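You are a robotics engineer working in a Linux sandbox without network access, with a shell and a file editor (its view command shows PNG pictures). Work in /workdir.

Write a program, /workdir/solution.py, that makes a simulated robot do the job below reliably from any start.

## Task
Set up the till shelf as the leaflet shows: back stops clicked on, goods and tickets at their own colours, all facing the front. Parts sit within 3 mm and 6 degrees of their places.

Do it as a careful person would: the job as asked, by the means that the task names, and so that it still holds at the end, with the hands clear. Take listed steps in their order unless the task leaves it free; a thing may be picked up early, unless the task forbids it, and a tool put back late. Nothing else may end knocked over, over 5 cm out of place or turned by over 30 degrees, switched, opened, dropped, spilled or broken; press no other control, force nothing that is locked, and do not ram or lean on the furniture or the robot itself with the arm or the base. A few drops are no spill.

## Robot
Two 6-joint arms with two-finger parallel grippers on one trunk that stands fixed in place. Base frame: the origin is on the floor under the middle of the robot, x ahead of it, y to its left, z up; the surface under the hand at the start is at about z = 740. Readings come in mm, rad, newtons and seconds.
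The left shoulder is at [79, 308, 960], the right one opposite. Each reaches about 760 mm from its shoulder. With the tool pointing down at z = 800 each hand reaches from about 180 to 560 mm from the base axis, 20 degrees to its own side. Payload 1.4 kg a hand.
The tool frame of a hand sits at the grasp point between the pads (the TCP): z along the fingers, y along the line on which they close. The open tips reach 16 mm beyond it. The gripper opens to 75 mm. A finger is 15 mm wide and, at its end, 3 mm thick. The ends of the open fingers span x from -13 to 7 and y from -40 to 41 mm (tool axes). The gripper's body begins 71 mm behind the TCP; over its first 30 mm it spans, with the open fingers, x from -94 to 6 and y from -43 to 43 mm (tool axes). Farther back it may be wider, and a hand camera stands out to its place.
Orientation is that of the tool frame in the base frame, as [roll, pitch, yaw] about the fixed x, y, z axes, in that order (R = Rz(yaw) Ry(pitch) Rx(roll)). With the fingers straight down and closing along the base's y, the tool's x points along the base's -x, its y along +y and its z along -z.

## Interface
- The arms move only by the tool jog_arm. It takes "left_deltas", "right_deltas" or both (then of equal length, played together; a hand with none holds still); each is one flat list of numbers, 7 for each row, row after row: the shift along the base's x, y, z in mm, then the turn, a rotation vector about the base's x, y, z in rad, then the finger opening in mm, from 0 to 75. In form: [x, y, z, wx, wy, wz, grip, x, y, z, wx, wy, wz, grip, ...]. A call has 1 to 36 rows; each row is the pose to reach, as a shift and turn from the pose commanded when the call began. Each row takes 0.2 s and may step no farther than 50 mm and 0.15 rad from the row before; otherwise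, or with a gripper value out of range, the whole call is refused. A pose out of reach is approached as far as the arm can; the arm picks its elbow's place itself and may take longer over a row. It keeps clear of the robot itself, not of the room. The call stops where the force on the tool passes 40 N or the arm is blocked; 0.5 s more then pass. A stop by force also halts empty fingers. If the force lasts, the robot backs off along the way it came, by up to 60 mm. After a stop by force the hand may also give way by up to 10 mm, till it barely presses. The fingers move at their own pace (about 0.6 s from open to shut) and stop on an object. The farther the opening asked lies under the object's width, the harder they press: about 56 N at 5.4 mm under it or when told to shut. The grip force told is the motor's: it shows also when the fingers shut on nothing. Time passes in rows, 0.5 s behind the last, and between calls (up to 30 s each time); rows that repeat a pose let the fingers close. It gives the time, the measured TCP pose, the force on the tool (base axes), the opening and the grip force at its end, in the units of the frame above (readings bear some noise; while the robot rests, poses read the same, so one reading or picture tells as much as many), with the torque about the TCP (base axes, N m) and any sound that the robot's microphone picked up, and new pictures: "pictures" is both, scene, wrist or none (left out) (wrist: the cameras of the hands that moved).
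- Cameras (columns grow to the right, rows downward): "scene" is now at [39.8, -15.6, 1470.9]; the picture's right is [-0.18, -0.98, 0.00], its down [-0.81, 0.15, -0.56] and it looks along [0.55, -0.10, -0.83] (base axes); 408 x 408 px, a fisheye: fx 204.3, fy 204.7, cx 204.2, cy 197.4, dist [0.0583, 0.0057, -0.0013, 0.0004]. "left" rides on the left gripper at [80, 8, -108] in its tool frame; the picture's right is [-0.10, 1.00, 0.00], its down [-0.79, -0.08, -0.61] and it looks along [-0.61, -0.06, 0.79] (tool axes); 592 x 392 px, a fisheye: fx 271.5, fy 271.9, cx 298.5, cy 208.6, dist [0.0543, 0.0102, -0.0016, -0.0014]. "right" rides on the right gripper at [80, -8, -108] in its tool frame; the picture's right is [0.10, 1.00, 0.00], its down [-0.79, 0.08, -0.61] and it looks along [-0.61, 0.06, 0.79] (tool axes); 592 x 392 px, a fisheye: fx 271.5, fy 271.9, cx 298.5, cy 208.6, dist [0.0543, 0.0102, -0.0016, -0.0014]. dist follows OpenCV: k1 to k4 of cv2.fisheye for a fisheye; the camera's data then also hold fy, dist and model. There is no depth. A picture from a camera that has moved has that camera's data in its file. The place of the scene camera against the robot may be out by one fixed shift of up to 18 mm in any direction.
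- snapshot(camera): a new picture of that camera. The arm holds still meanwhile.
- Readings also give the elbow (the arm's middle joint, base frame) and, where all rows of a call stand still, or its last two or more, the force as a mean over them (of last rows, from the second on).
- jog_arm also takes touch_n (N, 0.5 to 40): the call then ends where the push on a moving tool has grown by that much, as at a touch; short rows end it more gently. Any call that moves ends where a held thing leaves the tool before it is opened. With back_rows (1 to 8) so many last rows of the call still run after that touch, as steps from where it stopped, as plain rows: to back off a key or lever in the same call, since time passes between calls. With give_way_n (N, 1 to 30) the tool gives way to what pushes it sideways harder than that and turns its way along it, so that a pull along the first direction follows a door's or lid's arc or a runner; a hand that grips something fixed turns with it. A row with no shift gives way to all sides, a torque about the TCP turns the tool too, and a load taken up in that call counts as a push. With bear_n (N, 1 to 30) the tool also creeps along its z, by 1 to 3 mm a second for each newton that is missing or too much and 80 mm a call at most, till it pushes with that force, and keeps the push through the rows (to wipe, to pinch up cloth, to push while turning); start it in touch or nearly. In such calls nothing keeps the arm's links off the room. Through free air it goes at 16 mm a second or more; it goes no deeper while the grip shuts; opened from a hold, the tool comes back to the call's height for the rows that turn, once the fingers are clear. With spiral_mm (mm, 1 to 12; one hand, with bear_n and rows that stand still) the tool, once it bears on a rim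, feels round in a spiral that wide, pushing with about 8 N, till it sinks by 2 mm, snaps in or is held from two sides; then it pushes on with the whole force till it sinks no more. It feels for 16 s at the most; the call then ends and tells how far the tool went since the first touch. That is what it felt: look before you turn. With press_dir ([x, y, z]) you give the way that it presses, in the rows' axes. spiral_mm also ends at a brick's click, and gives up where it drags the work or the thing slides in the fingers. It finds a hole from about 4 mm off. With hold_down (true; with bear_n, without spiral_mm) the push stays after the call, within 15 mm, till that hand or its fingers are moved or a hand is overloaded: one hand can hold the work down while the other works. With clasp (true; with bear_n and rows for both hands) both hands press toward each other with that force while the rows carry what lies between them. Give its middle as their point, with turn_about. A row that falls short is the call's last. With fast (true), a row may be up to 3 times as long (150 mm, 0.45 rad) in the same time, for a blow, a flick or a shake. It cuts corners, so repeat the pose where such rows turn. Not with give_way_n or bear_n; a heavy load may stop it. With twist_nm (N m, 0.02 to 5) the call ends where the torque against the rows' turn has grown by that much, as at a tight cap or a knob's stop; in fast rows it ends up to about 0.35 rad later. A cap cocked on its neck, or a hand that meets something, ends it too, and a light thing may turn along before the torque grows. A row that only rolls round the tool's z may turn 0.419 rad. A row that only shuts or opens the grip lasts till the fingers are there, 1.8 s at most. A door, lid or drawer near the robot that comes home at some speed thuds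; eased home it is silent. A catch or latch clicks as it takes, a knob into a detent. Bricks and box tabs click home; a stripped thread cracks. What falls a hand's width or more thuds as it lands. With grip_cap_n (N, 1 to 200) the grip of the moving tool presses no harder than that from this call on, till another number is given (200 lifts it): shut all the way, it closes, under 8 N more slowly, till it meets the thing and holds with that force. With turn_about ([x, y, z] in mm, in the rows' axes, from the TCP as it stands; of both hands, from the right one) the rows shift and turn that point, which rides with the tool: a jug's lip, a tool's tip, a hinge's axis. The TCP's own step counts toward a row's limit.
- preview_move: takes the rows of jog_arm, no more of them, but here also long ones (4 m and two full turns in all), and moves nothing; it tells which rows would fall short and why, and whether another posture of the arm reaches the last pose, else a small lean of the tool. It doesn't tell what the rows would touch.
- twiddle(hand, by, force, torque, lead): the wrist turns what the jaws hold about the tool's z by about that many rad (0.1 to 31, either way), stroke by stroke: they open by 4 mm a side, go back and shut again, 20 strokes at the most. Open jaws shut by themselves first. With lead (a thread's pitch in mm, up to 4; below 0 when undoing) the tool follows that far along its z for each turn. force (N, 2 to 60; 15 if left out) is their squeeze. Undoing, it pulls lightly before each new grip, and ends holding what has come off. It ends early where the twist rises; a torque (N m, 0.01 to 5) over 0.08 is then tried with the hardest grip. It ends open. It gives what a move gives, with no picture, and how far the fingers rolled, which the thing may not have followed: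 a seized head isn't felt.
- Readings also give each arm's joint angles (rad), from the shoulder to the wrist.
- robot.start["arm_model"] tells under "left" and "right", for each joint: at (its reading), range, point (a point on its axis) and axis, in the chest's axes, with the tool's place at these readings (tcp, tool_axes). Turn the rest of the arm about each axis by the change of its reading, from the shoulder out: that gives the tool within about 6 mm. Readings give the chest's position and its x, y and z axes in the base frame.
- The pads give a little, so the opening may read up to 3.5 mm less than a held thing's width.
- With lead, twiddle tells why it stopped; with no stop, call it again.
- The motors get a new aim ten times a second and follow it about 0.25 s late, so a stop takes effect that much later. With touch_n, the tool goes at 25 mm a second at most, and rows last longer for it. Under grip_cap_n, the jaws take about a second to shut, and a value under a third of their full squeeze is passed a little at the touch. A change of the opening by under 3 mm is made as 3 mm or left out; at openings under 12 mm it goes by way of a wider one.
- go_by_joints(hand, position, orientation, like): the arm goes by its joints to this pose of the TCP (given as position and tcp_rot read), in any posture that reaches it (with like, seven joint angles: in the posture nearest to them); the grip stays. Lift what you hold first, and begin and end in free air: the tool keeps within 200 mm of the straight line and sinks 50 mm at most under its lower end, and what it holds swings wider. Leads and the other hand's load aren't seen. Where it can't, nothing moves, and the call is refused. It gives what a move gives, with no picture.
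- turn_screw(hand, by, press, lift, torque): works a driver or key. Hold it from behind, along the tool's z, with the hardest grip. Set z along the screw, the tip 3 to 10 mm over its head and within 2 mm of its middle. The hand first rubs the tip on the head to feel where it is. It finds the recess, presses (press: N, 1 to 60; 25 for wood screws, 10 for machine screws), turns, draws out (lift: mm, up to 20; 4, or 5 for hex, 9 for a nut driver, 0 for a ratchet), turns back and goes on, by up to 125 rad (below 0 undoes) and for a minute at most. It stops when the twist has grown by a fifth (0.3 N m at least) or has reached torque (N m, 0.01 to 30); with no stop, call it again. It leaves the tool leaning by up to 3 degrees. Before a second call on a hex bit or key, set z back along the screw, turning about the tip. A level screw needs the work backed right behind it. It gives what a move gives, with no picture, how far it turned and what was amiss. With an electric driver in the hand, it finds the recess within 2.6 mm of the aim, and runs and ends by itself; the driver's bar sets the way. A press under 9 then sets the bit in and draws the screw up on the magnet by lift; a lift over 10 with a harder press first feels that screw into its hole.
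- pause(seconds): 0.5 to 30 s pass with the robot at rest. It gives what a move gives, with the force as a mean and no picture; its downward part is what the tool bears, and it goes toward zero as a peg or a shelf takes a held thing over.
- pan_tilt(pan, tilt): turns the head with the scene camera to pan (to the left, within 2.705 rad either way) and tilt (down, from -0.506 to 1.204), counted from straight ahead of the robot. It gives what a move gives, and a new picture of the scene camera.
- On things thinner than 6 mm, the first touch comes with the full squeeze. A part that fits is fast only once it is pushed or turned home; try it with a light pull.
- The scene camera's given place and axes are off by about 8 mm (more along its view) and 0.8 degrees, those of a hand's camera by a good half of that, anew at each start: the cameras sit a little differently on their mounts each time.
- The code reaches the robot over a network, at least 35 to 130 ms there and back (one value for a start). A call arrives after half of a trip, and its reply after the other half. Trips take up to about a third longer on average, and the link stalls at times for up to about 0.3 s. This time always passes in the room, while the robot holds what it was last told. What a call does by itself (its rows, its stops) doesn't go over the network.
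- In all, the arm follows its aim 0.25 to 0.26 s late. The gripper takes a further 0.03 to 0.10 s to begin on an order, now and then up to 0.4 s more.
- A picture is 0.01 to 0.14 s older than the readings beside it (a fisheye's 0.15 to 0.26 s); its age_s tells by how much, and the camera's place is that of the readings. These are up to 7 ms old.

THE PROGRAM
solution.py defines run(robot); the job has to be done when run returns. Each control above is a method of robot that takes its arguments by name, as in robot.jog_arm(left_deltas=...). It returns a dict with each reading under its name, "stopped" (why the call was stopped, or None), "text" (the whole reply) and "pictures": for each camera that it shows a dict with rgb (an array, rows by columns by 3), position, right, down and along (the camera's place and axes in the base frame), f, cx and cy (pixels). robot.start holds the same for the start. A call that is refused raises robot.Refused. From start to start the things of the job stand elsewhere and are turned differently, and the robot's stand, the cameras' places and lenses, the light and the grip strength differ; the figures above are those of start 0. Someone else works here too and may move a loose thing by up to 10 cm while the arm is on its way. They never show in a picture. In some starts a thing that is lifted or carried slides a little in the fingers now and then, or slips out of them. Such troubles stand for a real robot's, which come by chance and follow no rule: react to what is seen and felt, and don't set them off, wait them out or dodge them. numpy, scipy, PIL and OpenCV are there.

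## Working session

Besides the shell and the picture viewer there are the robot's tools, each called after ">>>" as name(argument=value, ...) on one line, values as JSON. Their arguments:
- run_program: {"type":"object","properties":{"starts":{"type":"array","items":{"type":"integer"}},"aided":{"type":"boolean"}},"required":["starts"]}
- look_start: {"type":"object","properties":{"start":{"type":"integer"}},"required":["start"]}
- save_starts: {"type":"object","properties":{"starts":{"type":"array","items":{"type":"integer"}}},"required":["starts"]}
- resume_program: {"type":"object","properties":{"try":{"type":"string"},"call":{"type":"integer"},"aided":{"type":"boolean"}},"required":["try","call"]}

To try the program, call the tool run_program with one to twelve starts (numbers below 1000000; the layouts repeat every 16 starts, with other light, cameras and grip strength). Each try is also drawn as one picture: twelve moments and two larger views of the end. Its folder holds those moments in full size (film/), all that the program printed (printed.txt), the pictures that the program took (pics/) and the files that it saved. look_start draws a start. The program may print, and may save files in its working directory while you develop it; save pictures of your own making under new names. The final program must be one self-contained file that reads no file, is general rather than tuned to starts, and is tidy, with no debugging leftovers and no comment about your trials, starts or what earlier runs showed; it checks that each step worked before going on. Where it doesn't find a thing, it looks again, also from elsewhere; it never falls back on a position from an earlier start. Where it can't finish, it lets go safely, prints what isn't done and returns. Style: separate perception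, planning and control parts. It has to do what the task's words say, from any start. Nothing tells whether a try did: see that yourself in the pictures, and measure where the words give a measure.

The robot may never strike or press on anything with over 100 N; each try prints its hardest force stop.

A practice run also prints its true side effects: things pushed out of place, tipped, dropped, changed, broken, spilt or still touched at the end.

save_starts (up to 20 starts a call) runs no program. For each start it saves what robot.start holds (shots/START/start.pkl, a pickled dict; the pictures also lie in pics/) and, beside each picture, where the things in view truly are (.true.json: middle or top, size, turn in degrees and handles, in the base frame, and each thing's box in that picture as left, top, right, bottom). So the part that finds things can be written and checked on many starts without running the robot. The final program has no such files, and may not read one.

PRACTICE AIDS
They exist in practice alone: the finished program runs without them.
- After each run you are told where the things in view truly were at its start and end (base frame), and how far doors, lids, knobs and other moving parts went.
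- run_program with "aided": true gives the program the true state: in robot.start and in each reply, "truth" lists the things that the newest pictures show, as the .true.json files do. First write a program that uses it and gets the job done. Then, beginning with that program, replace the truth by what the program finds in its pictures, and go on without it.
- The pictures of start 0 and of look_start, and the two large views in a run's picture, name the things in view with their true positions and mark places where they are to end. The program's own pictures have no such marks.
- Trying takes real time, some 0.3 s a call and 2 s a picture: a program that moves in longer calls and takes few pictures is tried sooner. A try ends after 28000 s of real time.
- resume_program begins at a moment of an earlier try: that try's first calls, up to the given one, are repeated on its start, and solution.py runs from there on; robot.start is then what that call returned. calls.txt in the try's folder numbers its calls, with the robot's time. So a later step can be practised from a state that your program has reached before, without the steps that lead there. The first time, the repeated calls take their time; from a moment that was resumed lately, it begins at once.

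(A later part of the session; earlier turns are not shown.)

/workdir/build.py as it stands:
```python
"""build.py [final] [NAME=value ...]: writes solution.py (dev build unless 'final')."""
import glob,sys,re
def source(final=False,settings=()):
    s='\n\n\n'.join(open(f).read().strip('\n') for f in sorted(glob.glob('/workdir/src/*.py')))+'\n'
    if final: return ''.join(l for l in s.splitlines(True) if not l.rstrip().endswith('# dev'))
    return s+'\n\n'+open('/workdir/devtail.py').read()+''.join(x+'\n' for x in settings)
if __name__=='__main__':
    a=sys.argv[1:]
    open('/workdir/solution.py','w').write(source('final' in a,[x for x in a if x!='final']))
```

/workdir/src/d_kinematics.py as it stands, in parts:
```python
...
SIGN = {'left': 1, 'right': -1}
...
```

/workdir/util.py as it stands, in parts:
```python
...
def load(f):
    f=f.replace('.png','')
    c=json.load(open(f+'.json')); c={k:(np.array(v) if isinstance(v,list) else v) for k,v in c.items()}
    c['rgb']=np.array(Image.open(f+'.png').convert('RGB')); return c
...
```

```bash
cd /workdir && cat > tmp/t16.py <<'EOF'
import sys; sys.path.insert(0,'/workdir')
from dev import *
I=lambda v:np.rint(np.array(v)*1000).astype(int)
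for run in sorted(glob.glob('runs/011_*')):
    L=pickle.load(open(run+'/log.pkl','rb'))
    for s in SIGN:
        print(run,s)
        for k in range(7):
            R=[e for e in L if e['side']==s and e['tag'][:2]==('ramp',k)]
            lag=np.array([e['seq'][-1]-e['m'] for e in R]); B=lag.mean(0); F=np.abs(lag-B).mean(0)
            D=np.array([e['seq'][-1]-e['m']-B for e in L if e['side']==s and e['tag'][:2]==('dither',k)])
            print(' ',k,'B',I(B),'F',I(F),'sd',I(np.abs(lag-B).std(0)),'dither',I(D.mean(0)),I(D.std(0)))
EOF
python tmp/t16.py
```

```text
runs/011_start0 left
  0 B [ 1 -4 -2  1  0  1] F [ 6 18 17 14 14 12] sd [2 3 5 4 4 1] dither [-2  2 -3  0  0 -4] [1 6 3 3 3 1]
  1 B [ 2 -9  3 -4  1  1] F [ 5 22 17 18 16 10] sd [2 5 7 3 2 3] dither [-4  6 -3  1 -2 -3] [2 3 5 3 6 1]
  2 B [ 0 -3 -1 -2 -2  0] F [ 7 26 17 15 16  9] sd [2 4 4 2 3 4] dither [ 2  2 -3  1 -4 -1] [ 2  3 17  8  3  4]
  3 B [ 2 -6  6 -5 -1  0] F [ 4 29 12 20 17 11] sd [2 6 8 5 3 2] dither [ -4   4 -18   8   3  -1] [ 5  7 12  2  2  6]
  4 B [ 1 -4 -4 -2  3  2] F [ 6 18 18 18 15 12] sd [2 2 3 4 4 3] dither [ 3  7 -1  2 -7  0] [1 5 7 5 4 3]
  5 B [ 2 -9  2 -2 -1  0] F [ 4 34 21 21 16 11] sd [2 4 6 3 1 2] dither [ -3  18 -11   5   1  -1] [ 4 18 20 10  2  2]
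  6 B [ 2 -4 -4 -2  3  1] F [ 3 26 16 15 18 12] sd [3 4 5 5 3 3] dither [-2  5  1  3 -3 -3] [ 1 10 10  5  5  2]
runs/011_start0 right
  0 B [-1 -5 -2  2  1  0] F [ 6 17 18 12 15 14] sd [0 1 3 2 1 2] dither [ 2  4  4 -9  0  0] [2 4 8 6 4 3]
  1 B [ 1 -3  3 -3 -3  0] F [ 5 25 15 13 13 15] sd [2 3 1 5 2 2] dither [ 0 -5 -6  3  3  1] [ 2  5 12  4  4  4]
  2 B [-1 -6  4 -4  2  1] F [ 4 24 19 13 14 14] sd [1 2 5 3 2 2] dither [  1  13 -13   8  -2   1] [4 3 8 3 5 2]
  3 B [-2 -3  0 -1  3 -2] F [ 4 29 15 16 14 17] sd [2 2 2 6 2 2] dither [ 1  2 -1 -3 -1  3] [1 5 7 6 3 2]
  4 B [-1  4 -6  0  0 -1] F [ 6 14 19 17 17 17] sd [2 3 4 4 3 2] dither [ 1 -5 -1  2 -1 -1] [3 2 8 7 2 2]
  5 B [  0  -6 -12   4   3   0] F [ 4 25 16 19 15 16] sd [1 6 9 8 2 2] dither [-2 10 18 -8 -3  2] [3 8 9 9 2 3]
  6 B [-1 -4 -2  0 -2  1] F [ 5 25 19 13 15 15] sd [2 2 4 2 2 2] dither [ 0 -7 -1 -3  2 -1] [ 5  4 13  5  5  5]
runs/011_start1 left
  0 B [-1 -3  2 -3  1  1] F [10 18 17 12 14 11] sd [1 3 2 1 2 2] dither [ 1  1 -6  3 -1 -4] [1 4 2 3 3 2]
  1 B [-1 -3 -7  0  1 -2] F [ 7 25 18 12 13 13] sd [1 4 5 3 1 2] dither [ 2  1  3 -1 -2  1] [3 8 4 4 4 3]
  2 B [ 1 -2  1 -3 -1  0] F [ 7 25 15 14 12 12] sd [2 3 4 4 2 2] dither [ 0 -9 -5  3 -4  0] [1 6 7 2 3 3]
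  3 B [ 0 -6 -2 -2  1  0] F [ 7 28 14 19 12 13] sd [2 3 5 6 3 2] dither [  2  -2 -10   2  -2   1] [2 6 7 5 4 4]
  4 B [-1 -1 -5  0  4  0] F [10 18 18 18 13 13] sd [1 2 4 4 2 2] dither [ 2  4  3 -2 -4  1] [2 5 4 4 2 4]
  5 B [ 1 -3 -7  2 -1  0] F [ 6 31 21 15 13 12] sd [3 2 4 4 3 2] dither [-3 -4 -9  1  1 -2] [3 5 4 3 4 3]
  6 B [ 1 -6 -1 -4  4  0] F [ 7 23 19 12 15 13] sd [2 3 2 5 3 3] dither [-1  9 -2  3 -2  0] [1 7 8 5 4 2]
runs/011_start1 right
  0 B [ 0 -3 -2 -2  1  0] F [ 7 19 17 12 11 14] sd [1 2 1 3 3 4] dither [-1  1 -2 -1 -1 -4] [2 2 6 4 2 4]
  1 B [ 0 -2 -1 -2 -2  0] F [ 6 24 16 12 12 14] sd [2 2 2 2 2 2] dither [-2 -8 -7  2  2  2] [3 6 2 3 2 5]
  2 B [ 0 -5 -5  1  2  0] F [ 7 24 17 13 13 14] sd [1 3 4 2 2 2] dither [-1 11  1  1 -1  1] [1 7 7 3 4 1]
  3 B [-1 -2 -4 -2  1  0] F [ 6 28 15 16 12 16] sd [1 4 6 6 3 2] dither [ 2  6 -3  4  0  3] [2 8 6 1 2 1]
  4 B [-1  1 -5  1  0  1] F [ 7 17 19 15 11 15] sd [1 4 2 3 3 2] dither [ 0 -5  0  4 -3  0] [3 3 4 2 2 3]
  5 B [ 2 -5 -3 -2 -1 -1] F [ 5 29 16 13 10 15] sd [2 4 5 4 4 2] dither [-3  4 -5 -3  1  3] [4 7 5 2 2 2]
  6 B [-1 -4  0 -5 -1 -1] F [ 6 24 17 14 13 13] sd [1 4 1 2 2 2] dither [ 0 -9 -7  4 -1  3] [3 4 6 2 4 5]
runs/011_start5 left
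  0 B [ 0  0 -1 -1  0  0] F [ 6 18 15 14 16 14] sd [2 2 2 3 2 2] dither [ 0 -5 -2  0 -3 -4] [1 3 5 4 4 2]
  1 B [-1 -5 -1 -2  2 -1] F [ 5 25 15 13 16 13] sd [1 2 4 2 3 1] dither [ 2  4 -4  0 -2  1] [1 8 5 5 6 4]
  2 B [ 1 -3 -2 -2 -3  0] F [ 6 23 17 17 17 14] sd [1 3 1 3 2 1] dither [ 0 -7 -9  5 -2 -2] [2 8 3 1 4 3]
  3 B [ 0 -4 -4 -2 -1  0] F [ 5 29 16 18 15 15] sd [1 2 3 2 3 1] dither [  1   1 -11   1   2   1] [1 6 3 6 4 5]
  4 B [ 1 -2 -3 -2  1  1] F [ 6 18 18 18 14 16] sd [2 1 2 1 2 2] dither [ 2  3  0  3 -3 -1] [1 4 7 5 3 6]
  5 B [ 2 -4 -5  2 -3 -1] F [ 4 32 21 19 16 16] sd [2 1 2 1 2 2] dither [-2 -3 -9  0  5 -2] [2 3 5 3 4 2]
  6 B [ 1 -6 -5 -1  3 -1] F [ 5 27 14 13 17 15] sd [1 2 5 6 3 2] dither [-1  6  2 -3 -3  0] [ 2 10  6  4  3  4]
runs/011_start5 right
  0 B [-1  0 -5  1  1 -1] F [ 6 17 12 15 12 11] sd [1 3 2 4 2 3] dither [ 0 -9  5 -3 -2  1] [2 3 4 3 3 3]
  1 B [ 0  0 -1 -1 -3 -1] F [ 6 23 13 14 11 12] sd [1 1 2 3 2 2] dither [  1 -13  -1   1   3   0] [2 5 3 3 2 4]
  2 B [ 0 -3 -5  0  0  0] F [ 5 25 14 16 11 10] sd [1 2 1 4 2 2] dither [ 1  6 -2  3 -1  0] [3 5 5 2 3 1]
  3 B [-1 -2 -5  0  1  0] F [ 5 29 16 15 11 10] sd [2 3 4 3 3 2] dither [ 0  5 -3  3  0  2] [2 7 6 2 2 1]
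  4 B [ 2  1 -3 -2 -5  2] F [ 7 16 17 19 12 11] sd [2 4 3 4 2 1] dither [-3 -7  2  2  1 -2] [1 5 5 2 3 4]
  5 B [ 0 -7 -2 -3  1 -2] F [ 5 28 16 16 11 11] sd [1 5 3 3 3 2] dither [  1   9 -10   5  -3   4] [3 6 7 5 2 3]
  6 B [-1 -4 -1 -3 -2  0] F [ 6 26 17 14 16 11] sd [2 3 2 2 3 2] dither [-1 -6 -5  0  1  1] [2 4 3 1 4 2]
```

```bash
cd /workdir && ls -la . src tmp runs && wc -l src/*.py
```

```text
.:
total 124
drwxr-xr-x  8 agent agent  4096 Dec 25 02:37 .
drwxr-xr-x 22 root  root   4096 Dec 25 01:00 ..
-rw-r--r--  1 agent agent   568 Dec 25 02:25 build.py
-rw-r--r--  1 agent agent  3111 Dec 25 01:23 bundle.py
-rw-r--r--  1 agent agent  1669 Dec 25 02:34 dev.py
-rw-r--r--  1 agent agent  4337 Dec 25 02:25 devtail.py
-rw-r--r--  1 agent agent  1341 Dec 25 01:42 exp1.py
-rw-r--r--  1 agent agent  1931 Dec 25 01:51 exp2.py
-rw-r--r--  1 agent agent   491 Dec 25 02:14 exp3.py
-rw-r--r--  1 agent agent  2641 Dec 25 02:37 exp4.py
-rw-r--r--  1 agent agent  1709 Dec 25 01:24 explore_head.py
-rw-r--r--  1 agent agent  2536 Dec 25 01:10 kin.py
-rw-r--r--  1 agent agent   827 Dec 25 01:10 kin0.py
-rw-r--r--  1 agent agent  4048 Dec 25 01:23 models0.py
-rw-r--r--  1 agent agent   654 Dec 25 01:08 mont.py
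-rw-r--r--  1 agent agent   813 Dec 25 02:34 ov.py
-rw-r--r--  1 agent agent  3697 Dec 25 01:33 parts0.py
drwxr-xr-x  2 agent agent  4096 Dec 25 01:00 pics
drwxr-xr-x 28 agent agent  4096 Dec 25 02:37 runs
drwxr-xr-x 18 agent agent  4096 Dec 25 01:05 shots
-rw-r--r--  1 agent agent   452 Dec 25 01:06 show_truth.py
-rw-r--r--  1 agent agent 14842 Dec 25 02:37 solution.py
drwxr-xr-x  2 agent agent  4096 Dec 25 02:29 src
drwxr-xr-x  3 agent agent  4096 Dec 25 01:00 start0
drwxr-xr-x  2 agent agent  4096 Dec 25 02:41 tmp
-rw-r--r--  1 agent agent  2354 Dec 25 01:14 util.py

runs:
total 112
drwxr-xr-x 28 agent agent 4096 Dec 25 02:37 .
drwxr-xr-x  8 agent agent 4096 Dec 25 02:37 ..
drwxr-xr-x  3 agent agent 4096 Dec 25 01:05 002_start1
drwxr-xr-x  4 agent agent 4096 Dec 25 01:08 003_start0
drwxr-xr-x  4 agent agent 4096 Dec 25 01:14 004_start0
drwxr-xr-x  4 agent agent 4096 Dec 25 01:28 005_start0
drwxr-xr-x  4 agent agent 4096 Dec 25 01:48 006_start0
drwxr-xr-x  4 agent agent 4096 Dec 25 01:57 007_start0
drwxr-xr-x  4 agent agent 4096 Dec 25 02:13 008_start0
drwxr-xr-x  4 agent agent 4096 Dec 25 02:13 008_start1
drwxr-xr-x  4 agent agent 4096 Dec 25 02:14 008_start2
drwxr-xr-x  4 agent agent 4096 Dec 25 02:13 008_start3
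drwxr-xr-x  4 agent agent 4096 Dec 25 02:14 008_start4
drwxr-xr-x  4 agent agent 4096 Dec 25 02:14 008_start5
drwxr-xr-x  4 agent agent 4096 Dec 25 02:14 008_start6
drwxr-xr-x  4 agent agent 4096 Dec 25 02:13 008_start7
drwxr-xr-x  4 agent agent 4096 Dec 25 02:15 009_start10
drwxr-xr-x  4 agent agent 4096 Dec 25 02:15 009_start11
drwxr-xr-x  4 agent agent 4096 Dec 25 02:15 009_start12
drwxr-xr-x  4 agent agent 4096 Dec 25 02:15 009_start13
drwxr-xr-x  4 agent agent 4096 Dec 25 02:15 009_start14
drwxr-xr-x  4 agent agent 4096 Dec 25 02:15 009_start15
drwxr-xr-x  4 agent agent 4096 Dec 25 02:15 009_start8
drwxr-xr-x  4 agent agent 4096 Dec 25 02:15 009_start9
drwxr-xr-x  4 agent agent 4096 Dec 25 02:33 010_start0
drwxr-xr-x  4 agent agent 4096 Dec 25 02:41 011_start0
drwxr-xr-x  4 agent agent 4096 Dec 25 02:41 011_start1
drwxr-xr-x  4 agent agent 4096 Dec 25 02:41 011_start5

src:
total 104
drwxr-xr-x 2 agent agent  4096 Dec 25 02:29 .
drwxr-xr-x 8 agent agent  4096 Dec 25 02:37 ..
-rw-r--r-- 1 agent agent  7089 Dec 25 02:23 a_geometry.py
-rw-r--r-- 1 agent agent  5065 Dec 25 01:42 b_models.py
-rw-r--r-- 1 agent agent  4412 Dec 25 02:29 b_models2.py
-rw-r--r-- 1 agent agent  9285 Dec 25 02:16 c_vision.py
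-rw-r--r-- 1 agent agent 11491 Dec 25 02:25 c_vision2.py
-rw-r--r-- 1 agent agent  4648 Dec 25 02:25 c_vision3.py
-rw-r--r-- 1 agent agent  5112 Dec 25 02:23 d_kinematics.py
-rw-r--r-- 1 agent agent  9967 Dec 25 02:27 e_planning.py
-rw-r--r-- 1 agent agent 11921 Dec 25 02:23 f_control.py
-rw-r--r-- 1 agent agent  7608 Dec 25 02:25 g_job.py

tmp:
total 5256
drwxr-xr-x 2 agent agent    4096 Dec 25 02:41 .
drwxr-xr-x 8 agent agent    4096 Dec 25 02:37 ..
-rw-r--r-- 1 agent agent 2228831 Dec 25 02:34 a.png
-rw-r--r-- 1 agent agent 2604920 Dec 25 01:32 b.png
-rw-r--r-- 1 agent agent     645 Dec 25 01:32 c.py
-rw-r--r-- 1 agent agent    5520 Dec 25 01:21 cams.pkl
-rw-r--r-- 1 agent agent     997 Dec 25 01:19 colours.py
-rw-r--r-- 1 agent agent  350141 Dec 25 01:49 e1.pkl
-rw-r--r-- 1 agent agent    5733 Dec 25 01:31 fing.pkl
-rw-r--r-- 1 agent agent   37822 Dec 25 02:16 layouts.pkl
-rw-r--r-- 1 agent agent     864 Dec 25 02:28 o1.txt
-rw-r--r-- 1 agent agent     890 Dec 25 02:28 o2.txt
-rw-r--r-- 1 agent agent     485 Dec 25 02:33 sends.py
-rw-r--r-- 1 agent agent    6395 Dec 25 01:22 shelf.pkl
-rw-r--r-- 1 agent agent    6587 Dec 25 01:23 shelf2.pkl
-rw-r--r-- 1 agent agent    1145 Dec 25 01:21 t1.py
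-rw-r--r-- 1 agent agent    1465 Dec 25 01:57 t10.py
-rw-r--r-- 1 agent agent    1226 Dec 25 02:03 t11.py
-rw-r--r-- 1 agent agent    2077 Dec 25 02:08 t12.py
-rw-r--r-- 1 agent agent    1755 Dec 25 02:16 t13.py
-rw-r--r-- 1 agent agent    2133 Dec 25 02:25 t14.py
-rw-r--r-- 1 agent agent     881 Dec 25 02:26 t15.py
-rw-r--r-- 1 agent agent     650 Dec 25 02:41 t16.py
-rw-r--r-- 1 agent agent     987 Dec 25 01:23 t2.py
-rw-r--r-- 1 agent agent    1315 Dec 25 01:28 t3.py
-rw-r--r-- 1 agent agent    3550 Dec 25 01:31 t4.py
-rw-r--r-- 1 agent agent     807 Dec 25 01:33 t5.py
-rw-r--r-- 1 agent agent     887 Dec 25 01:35 t6.py
-rw-r--r-- 1 agent agent     803 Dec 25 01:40 t7.py
-rw-r--r-- 1 agent agent    1087 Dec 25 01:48 t8.py
-rw-r--r-- 1 agent agent     751 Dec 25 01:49 t9.py
-rw-r--r-- 1 agent agent    8682 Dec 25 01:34 wc.pkl
-rw-r--r-- 1 agent agent   11453 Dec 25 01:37 world.pkl
  173 src/a_geometry.py
   92 src/b_models.py
   81 src/b_models2.py
  169 src/c_vision.py
  209 src/c_vision2.py
   92 src/c_vision3.py
  103 src/d_kinematics.py
  201 src/e_planning.py
  223 src/f_control.py
  192 src/g_job.py
 1535 total
```

```bash
cd /workdir && cat src/a_geometry.py src/b_models.py src/b_models2.py
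```

```text
"""Sets up the till shelf: dividers, back stops, two rows of goods, price tickets.

Units are mm, rad, N and s. A pose is a 4 x 4 matrix. The parts of this file are
geometry, models of the things, perception, planning, control and the job itself.
"""
import functools
import itertools

import cv2
import numpy as np
from scipy.spatial import ConvexHull
from scipy.spatial.transform import Rotation

DEG = np.pi / 180
UP = np.array([0.0, 0.0, 1.0])


# ======================================================================================
# Geometry
# ======================================================================================

def turn(vector):
    return Rotation.from_rotvec(np.asarray(vector, float)).as_matrix()


def turn_vector(matrix):
    return Rotation.from_matrix(matrix[:3, :3]).as_rotvec()


def pose(position=(0, 0, 0), rotation=None):
    result = np.eye(4)
    result[:3, 3] = position
    if rotation is not None:
        result[:3, :3] = rotation
    return result


def upright(x, y, z, yaw=0.0):
    return pose((x, y, z), turn((0, 0, yaw)))


def inverse(frame):
    return pose(-frame[:3, :3].T @ frame[:3, 3], frame[:3, :3].T)


def apply(frame, points):
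    return np.asarray(points, float) @ frame[:3, :3].T + frame[:3, 3]


def shifted(frame, shift):
    return pose(frame[:3, 3] + shift, frame[:3, :3])


def nudged(frame, twist):
    """The frame shifted by twist[:3] and turned about its origin by twist[3:], in outer axes."""
    return pose(frame[:3, 3] + twist[:3], turn(twist[3:]) @ frame[:3, :3])


def difference(frame, reference):
    """The twist that nudges the reference onto the frame."""
    return np.r_[frame[:3, 3] - reference[:3, 3], turn_vector(frame[:3, :3] @ reference[:3, :3].T)]


def distance_between(frame, reference):
    """The way from one pose to another in mm, where a turn counts as its arc at 300 mm."""
    twist = difference(frame, reference)
    return max(norm(twist[:3]), 300 * norm(twist[3:]))


def yaw_of(frame):
    return np.arctan2(frame[1, 0] - frame[0, 1], frame[0, 0] + frame[1, 1])


def lean_of(frame):
    return np.arccos(np.clip(frame[2, 2], -1, 1))


def norm(vector):
    return float(np.linalg.norm(vector))


def unit(vectors):
    return vectors / np.maximum(np.linalg.norm(vectors, axis=-1, keepdims=True), 1e-12)


class Solid:
    """A convex solid of one colour. Its outline is used for fitting if it is traced."""

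    def __init__(self, points, colour, traced=True):
        self.points, self.colour, self.traced = np.asarray(points, float), colour, traced
        hull = ConvexHull(self.points)
        scaled = hull.equations * [1, 1, 1, 0.02]
        face = np.argmax(np.abs(scaled[:, None] - scaled[None]).max(2) < 1e-4, 1)
        firsts, face = np.unique(face, return_inverse=True)
        self.normals, self.offsets = hull.equations[firsts, :3], hull.equations[firsts, 3]
        self.edges = np.array([(*np.delete(hull.simplices[i], k), face[i], face[j])
                               for i, row in enumerate(hull.neighbors) for k, j in enumerate(row)
                               if face[i] < face[j]])
        self.low, self.high = self.points.min(0), self.points.max(0)


class Model:
    """A rigid thing made of convex solids."""

    def __init__(self, solids):
        self.solids = solids
        self.low = np.array([s.low for s in solids])
        self.high = np.array([s.high for s in solids])
        self.colours = np.array([s.colour for s in solids])
        self.points = np.vstack([s.points for s in solids])
        self.normals = np.vstack([s.normals for s in solids])
        self.offsets = np.concatenate([s.offsets for s in solids])
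        first_point = np.cumsum([0] + [len(s.points) for s in solids])
        self.first_face = np.cumsum([0] + [len(s.offsets) for s in solids])
        self.edges = np.vstack([np.c_[s.edges[:, :2] + first_point[i], s.edges[:, 2:] + self.first_face[i],
                                      np.full(len(s.edges), i)] for i, s in enumerate(solids)])
        self.edges = self.edges[np.array([s.traced for s in solids])[self.edges[:, 4]]]
        self.sharp = np.sum(self.normals[self.edges[:, 2]] * self.normals[self.edges[:, 3]], 1) < np.cos(35 * DEG)
        self.centre = (self.low.min(0) + self.high.max(0)) / 2
        self.radius = np.linalg.norm(self.points - self.centre, axis=1).max()

    def cast(self, origin, rays):
        """For each ray from the origin: how far it runs, and the solid that it meets."""
        depth, solid = np.full(len(rays), np.inf), np.full(len(rays), -1)
        to_centre = self.centre - origin
        near = np.flatnonzero(to_centre @ to_centre - np.maximum(rays @ to_centre, 0) ** 2 < self.radius ** 2)
        if not len(near):
            return depth, solid
        slope = (1 / np.where(np.abs(rays[near]) < 1e-9, 1e-9, rays[near])).astype(np.float32).T[:, None, :]
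        a = (self.low - 0.01 - origin).astype(np.float32).T[:, :, None] * slope
        b = (self.high + 0.01 - origin).astype(np.float32).T[:, :, None] * slope
        boxed = np.maximum(np.minimum(a, b).max(0), 0) < np.maximum(a, b).min(0)
        for i in np.flatnonzero(boxed.any(1)):
            chosen, body = near[boxed[i]], self.solids[i]
            rate = rays[chosen] @ body.normals.T
            reach = -(body.normals @ origin + body.offsets) / np.where(np.abs(rate) < 1e-12, 1e-12, rate)
            entry = np.where(rate < 0, reach, -np.inf).max(1)
            hit = (entry > 0) & (entry < np.where(rate >= 0, reach, np.inf).min(1)) & (entry < depth[chosen])
            depth[chosen[hit]], solid[chosen[hit]] = entry[hit], i
        return depth, solid

    def distance(self, points):
        """How far each point is from the model; below zero inside it."""
        outside = np.maximum(np.maximum(self.low[:, None] - points, points - self.high[:, None]), 0)
        by_planes = np.maximum.reduceat(points @ self.normals.T + self.offsets, self.first_face[:-1], axis=1).T
        by_boxes = np.linalg.norm(outside, axis=2)
        return np.where(by_planes > 0, np.maximum(by_planes, by_boxes), by_planes).min(0)


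def skin(model, spacing=7.0):
    """Points along all edges of a model, as balls without a radius."""
    points = np.vstack([np.linspace(a, b, int(norm(b - a) / spacing) + 2)
                        for solid in model.solids for a, b in solid.points[solid.edges[:, :2]]])
    points = points[np.unique(np.rint(1.5 * points / spacing), axis=0, return_index=True)[1]]
    return np.c_[points, np.zeros(len(points))]


def grid(*axes):
    return np.stack(np.meshgrid(*axes, indexing='ij'), -1).reshape(-1, len(axes))


def block(x, y, z):
    return list(itertools.product(x, y, z))


def ring(half_x, half_y, z, count=28):
    angles = np.arange(count) * 2 * np.pi / count
    return list(np.c_[half_x * np.cos(angles), half_y * np.sin(angles), np.full(count, z)])


def front_arc(half_x, half_y, half_angle, heights, count=11):
    angles = np.linspace(-half_angle, half_angle, count)
    return [(-half_x * np.cos(a), half_y * np.sin(a), z) for z in heights for a in angles]
# ======================================================================================
# Models of the things. Each has its origin under its middle and its front toward -x.
# ======================================================================================

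WHITE, DARK, PINK, BLUE, GREEN, ORANGE, WOOD = range(7)
UNKNOWN, MASKED = -1, -2
COLOUR_NAMES = {PINK: 'pink', BLUE: 'blue', GREEN: 'green'}

DESK_Z = 740.0
FLOOR_Z = 23.8
COMB_X, COMB_TOP_Z = 74.8, 37.7
LIP_X, LIP_TOP_Z = 84.4, 41.9
WALL_Y, WALL_TOP_Z = 103.3, 68.8
POCKET_X, POCKET_FLOOR_Z, POCKET_TOP_Z = -92.3, 8.0, 19.9
PEG_HEIGHT = 10.0
LANE_Y = {PINK: 76.9, BLUE: 7.0, GREEN: -69.9}
PEG_X = {PINK: 41.8, BLUE: 13.8, GREEN: 17.7}
DIVIDER_Y = (49.0, -35.0)
RACK_Z = 8.0
DIVIDER_RACK_Y = (157.0, 203.0)
TICKET_RACK_X, TICKET_RACK_Y = (-75.0, -15.0, 45.0), 275.0
STOP_FRONT_X, STOP_SOCKET_X = -11.5, 1.3


def shelf_model():
    solids = [Solid(block((-86.7, 86.7), (-106.6, 106.6), (2.3, FLOOR_Z)), WHITE),
              Solid(block((-97.9, -86.7), (-106.6, 106.6), (2.3, POCKET_FLOOR_Z)), ORANGE)]
    for side in (-1, 1):
        comb = (side * COMB_X, side * LIP_X)
        solids += [Solid(block((-86.7, 86.7), (side * WALL_Y, side * 106.6), (FLOOR_Z, WALL_TOP_Z)), WHITE),
                   Solid(block((side * LIP_X, side * 86.7), (-WALL_Y, WALL_Y), (FLOOR_Z, LIP_TOP_Z)), WHITE)]
        solids += [Solid(block(comb, (y - 5.15, y + 5.15), (FLOOR_Z, 33.5))
                         + block(comb, (y - 3.4, y + 3.4), (COMB_TOP_Z,)), WHITE) for y in 14.0 * np.arange(-7, 8)]
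    for colour, stripe in ((PINK, (49.5, 102.3)), (BLUE, (-33.2, 46.9)), (GREEN, (-102.3, -35.8))):
        x, y = PEG_X[colour], LANE_Y[colour]
        solids += [Solid(block((-COMB_X, COMB_X), stripe, (FLOOR_Z - 1, FLOOR_Z + 0.1)), colour),
                   Solid(block((x - 6, x + 6), (y - 6, y + 6), (FLOOR_Z, FLOOR_Z + PEG_HEIGHT)), DARK)]
        for side in (-1, 1):
            outer, length = POCKET_X + side * 5.6, (y - 28, y + 28)
            solids += [Solid(block((outer, POCKET_X + side * 2.0), length, (POCKET_FLOOR_Z, 15.3))
                             + block((outer, POCKET_X + side * 3.5), length, (POCKET_TOP_Z,)), ORANGE),
                       Solid(block((POCKET_X - 3.5, POCKET_X + 3.5), (y + side * 25.4, y + side * 28),
                                   (POCKET_FLOOR_Z, POCKET_TOP_Z - 0.05)), ORANGE)]
    return Model(solids)


def racks_model():
    """The two wooden racks beside the shelf, in the shelf's frame."""
    shapes = [block((-95, 95), (141, 219), (0, RACK_Z)), block((-95, 58), (242, 308), (0, RACK_Z))]
    shapes += [block((-89.5, 89.5), (y - 7, y + 7), (RACK_Z, 28)) for y in DIVIDER_RACK_Y]
    shapes += [block((x - 7, x + 7), (244, 306), (RACK_Z, 21)) for x in TICKET_RACK_X]
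    return Model([Solid(shape, WOOD, traced=False) for shape in shapes])


def ticket_model(colour):
    return Model([Solid(block((-1.5, 1.5), (-24, 24), (0, 42)), colour),
                  Solid(block((-1.6, 0), (-21.5, 21.5), (12.8, 29.2)), WHITE)])


def bottle_model(colour, body, neck, cap, label):
    """Body and neck are (half depth, half width, top), the cap (radius, top), the label its two heights."""
    return Model([Solid(ring(*body[:2], 0) + ring(*body) + ring(*neck), colour),
                  Solid(ring(cap[0], cap[0], neck[2]) + ring(cap[0], *cap), WHITE),
                  Solid(front_arc(body[0] + 0.3, body[1] + 0.3, 55.2 * DEG, label), WHITE)])


def finger_shapes(opening, padding=0.0):
    """The two fingers in the tool's frame, each as a tip and a root."""
    shapes = []
    for side in (-1, 1):
        tip, kink, root = (block((x0 - padding, x1 + padding),
                                 (side * (opening / 2 - padding), side * (opening / 2 + thick + padding)), (z,))
                           for x0, x1, thick, z in ((-5.4, 6.8, 2.74, 16 + padding), (-25.5, 6.8, 7.43, -10.8),
                                                    (-56.7, 7.3, 26.6, -58)))
        root[1] = (root[1][0], side * (opening / 2 + 12 + padding), -58)
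        shapes += [tip + kink, kink + root]
    return shapes


SHELF, RACKS = shelf_model(), racks_model()
DIVIDER = Model([Solid(block((-83, 83), (-1.5, 1.5), (0, 28.5)) + block((-65.3, 65.3), (-1.5, 1.5), (55,)), DARK)])
BACK_STOP = Model([Solid(block((STOP_FRONT_X, -8.6), (-19.9, 19.9), (0, 68)), ORANGE),
                   Solid(block((-8.6, 11.2), (-10, 10), (0, 29.7)), ORANGE),
                   Solid(block((-8.6, 10.6), (-1.3, 1.3), (29.7,)) + block((-8.6,), (-1.3, 1.3), (51.4,)), ORANGE)])
GOODS = {
    PINK: bottle_model(PINK, (24.9, 24.9, 82.3), (13.9, 13.9, 98.2), (14.05, 121.5), (17.5, 68.2)),
    BLUE: Model([Solid(block((-17.9, 17.9), (-38.4, 38.4), (0, 91.6)), BLUE),
                 Solid(block((16.3, 17.9), (-24.9, 24.9), (91.6, 117.7)), BLUE),
                 Solid(block((-18, -17), (-31, 31), (18.1, 64.4)), WHITE)]),
    GREEN: bottle_model(GREEN, (18.6, 31.1, 85.9), (11.7, 15.6, 102.3), (11.95, 125.5), (15.3, 72.1)),
}
TICKETS = {colour: ticket_model(colour) for colour in LANE_Y}
# ======================================================================================
# The leaflet: what goes where, in which order, and how each part is handled
# ======================================================================================

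class Kind:
    """A kind of part. The fingers close along its y, with a point of their pads at the point where it is held."""

    def __init__(self, name, model, hold, width, opening, release, weight=0.0, yaws=(0,), tilts=(10, 71),
                 pad=(0.7, 0, 8)):
        self.name, self.model, self.skin = name, model, skin(model)
        self.hold, self.pad = np.array(hold, float), np.array(pad, float)
        self.width, self.opening, self.release = width, opening, release
        self.weight, self.yaws, self.tilts = weight, np.array(yaws) * DEG, np.arange(*tilts, 5) * DEG


CAP_YAWS = (0, -12, 12, -24, 24, -36, 36)
DIVIDER_KIND = Kind('divider', DIVIDER, (-22, 0, 41), 3.0, 26, 18, 0.25)
STOP_KIND = Kind('back stop', BACK_STOP, (-10, 0, 61), 39.8, 62, 44, 0.15)
GOODS_KINDS = {
    BLUE: Kind('blue box', GOODS[BLUE], (17.1, 0, 108), 49.8, 72, 62, 0.3),
    GREEN: Kind('green bottle', GOODS[GREEN], (0, 0, 115), 23.9, 54, 40, 1.0, CAP_YAWS),
    PINK: Kind('pink bottle', GOODS[PINK], (0, 0, 111), 28.1, 58, 44, 1.0, CAP_YAWS),
}
TICKET_KINDS = {colour: Kind(COLOUR_NAMES[colour] + ' ticket', TICKETS[colour], (3.5, 0, 28), 48.0, 64, 54,
                             tilts=(38, 54), pad=(-5.4, 0, 16)) for colour in (BLUE, GREEN, PINK)}


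class Gate:
    """A narrow spot on a part's way down: its offset from the place, and the leeway in x, y, roll, pitch and yaw."""

    def __init__(self, offset, leeway):
        self.offset, self.leeway = np.array(offset, float), np.array(leeway) * [1, 1, DEG, DEG, DEG]


class Goal:
    """A place for a part, with the offset from which it is lowered through its gates and the push that seats it."""

    def __init__(self, name, kind, place, hover, gates, push=3.0, clicks=False):
        self.name, self.kind, self.place, self.hover = name, kind, place, np.array(hover, float)
        self.gates, self.push, self.clicks = gates, push, clicks
        self.part = None

    def at(self, offset):
        return self.place @ pose(offset)


def goods_goal(shelf, colour, row):
    """Two goods share the room between the back stop and the comb evenly."""
    kind, depth = GOODS_KINDS[colour], 2 * GOODS[colour].high[0, 0]
    back = PEG_X[colour] - STOP_SOCKET_X + STOP_FRONT_X
    gap = (back + COMB_X - 2 * depth) / 3
    x = back - gap - depth / 2 - (row == 'front') * (gap + depth)
    outward = {PINK: 1, BLUE: 0, GREEN: -1}[colour]
    gates = [Gate((-5, 2 * outward, 55), (2.5, 1.5 if outward else 0.9, 1.2, 2, 2.5 if outward else 1.5))]
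    if outward:
        gates.append(Gate((-4, -0.7 * outward, WALL_TOP_Z - FLOOR_Z), (2.5, 0.8, 1.2, 2, 2.5)))
    if row == 'front':
        gates.append(Gate((0.7, 0, COMB_TOP_Z - FLOOR_Z), (1.0, 2, 1.5, 1, 2.5)))
    gates.append(Gate((0, 0, 0), (0.9, 1.5, 1.5, 1, 2.5)))
    return Goal(f'{row} {kind.name}', kind, shelf @ pose((x, LANE_Y[colour], FLOOR_Z)), (-16, 7 * outward, 76), gates)


def leaflet(shelf):
    """The goals in the order of the leaflet's steps."""
    goals = [Goal(f'{side} divider', DIVIDER_KIND, shelf @ pose((0, y, FLOOR_Z)), (0, 0, 34),
                  [Gate((0, 0, LIP_TOP_Z - FLOOR_Z), (0.7, 0.8, 1.2, 0.8, 0.5))], 4.0)
             for side, y in (('right', DIVIDER_Y[1]), ('left', DIVIDER_Y[0]))]
    goals += [Goal(f'back stop of the {COLOUR_NAMES[colour]} lane', STOP_KIND,
                   shelf @ pose((PEG_X[colour] - STOP_SOCKET_X, LANE_Y[colour], FLOOR_Z)), (0, 0, 68),
                   [Gate((0, 0, PEG_HEIGHT), (0.6, 0.6, 1.2, 1.2, 1.5))], clicks=True)
              for colour in (GREEN, BLUE, PINK)]
    goals += [goods_goal(shelf, colour, row) for row in ('rear', 'front') for colour in GOODS_KINDS]
    goals += [Goal(kind.name, kind, shelf @ pose((POCKET_X, LANE_Y[colour], POCKET_FLOOR_Z)), (-8, 0, 28),
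                   [Gate((0, 0, POCKET_TOP_Z - POCKET_FLOOR_Z), (0.8, 0.7, 1.2, 2, 1.2))], 2.0)
              for colour, kind in TICKET_KINDS.items()]
    return goals


def resting_goal(kind, x, y, yaw):
    """A spot on the desk where a part is set down to be taken anew."""
    return Goal('desk', kind, upright(x, y, DESK_Z, yaw), (0, 0, 22), [Gate((0, 0, 0), (6, 6, 1.2, 1.2, 6))], 2.0)
```

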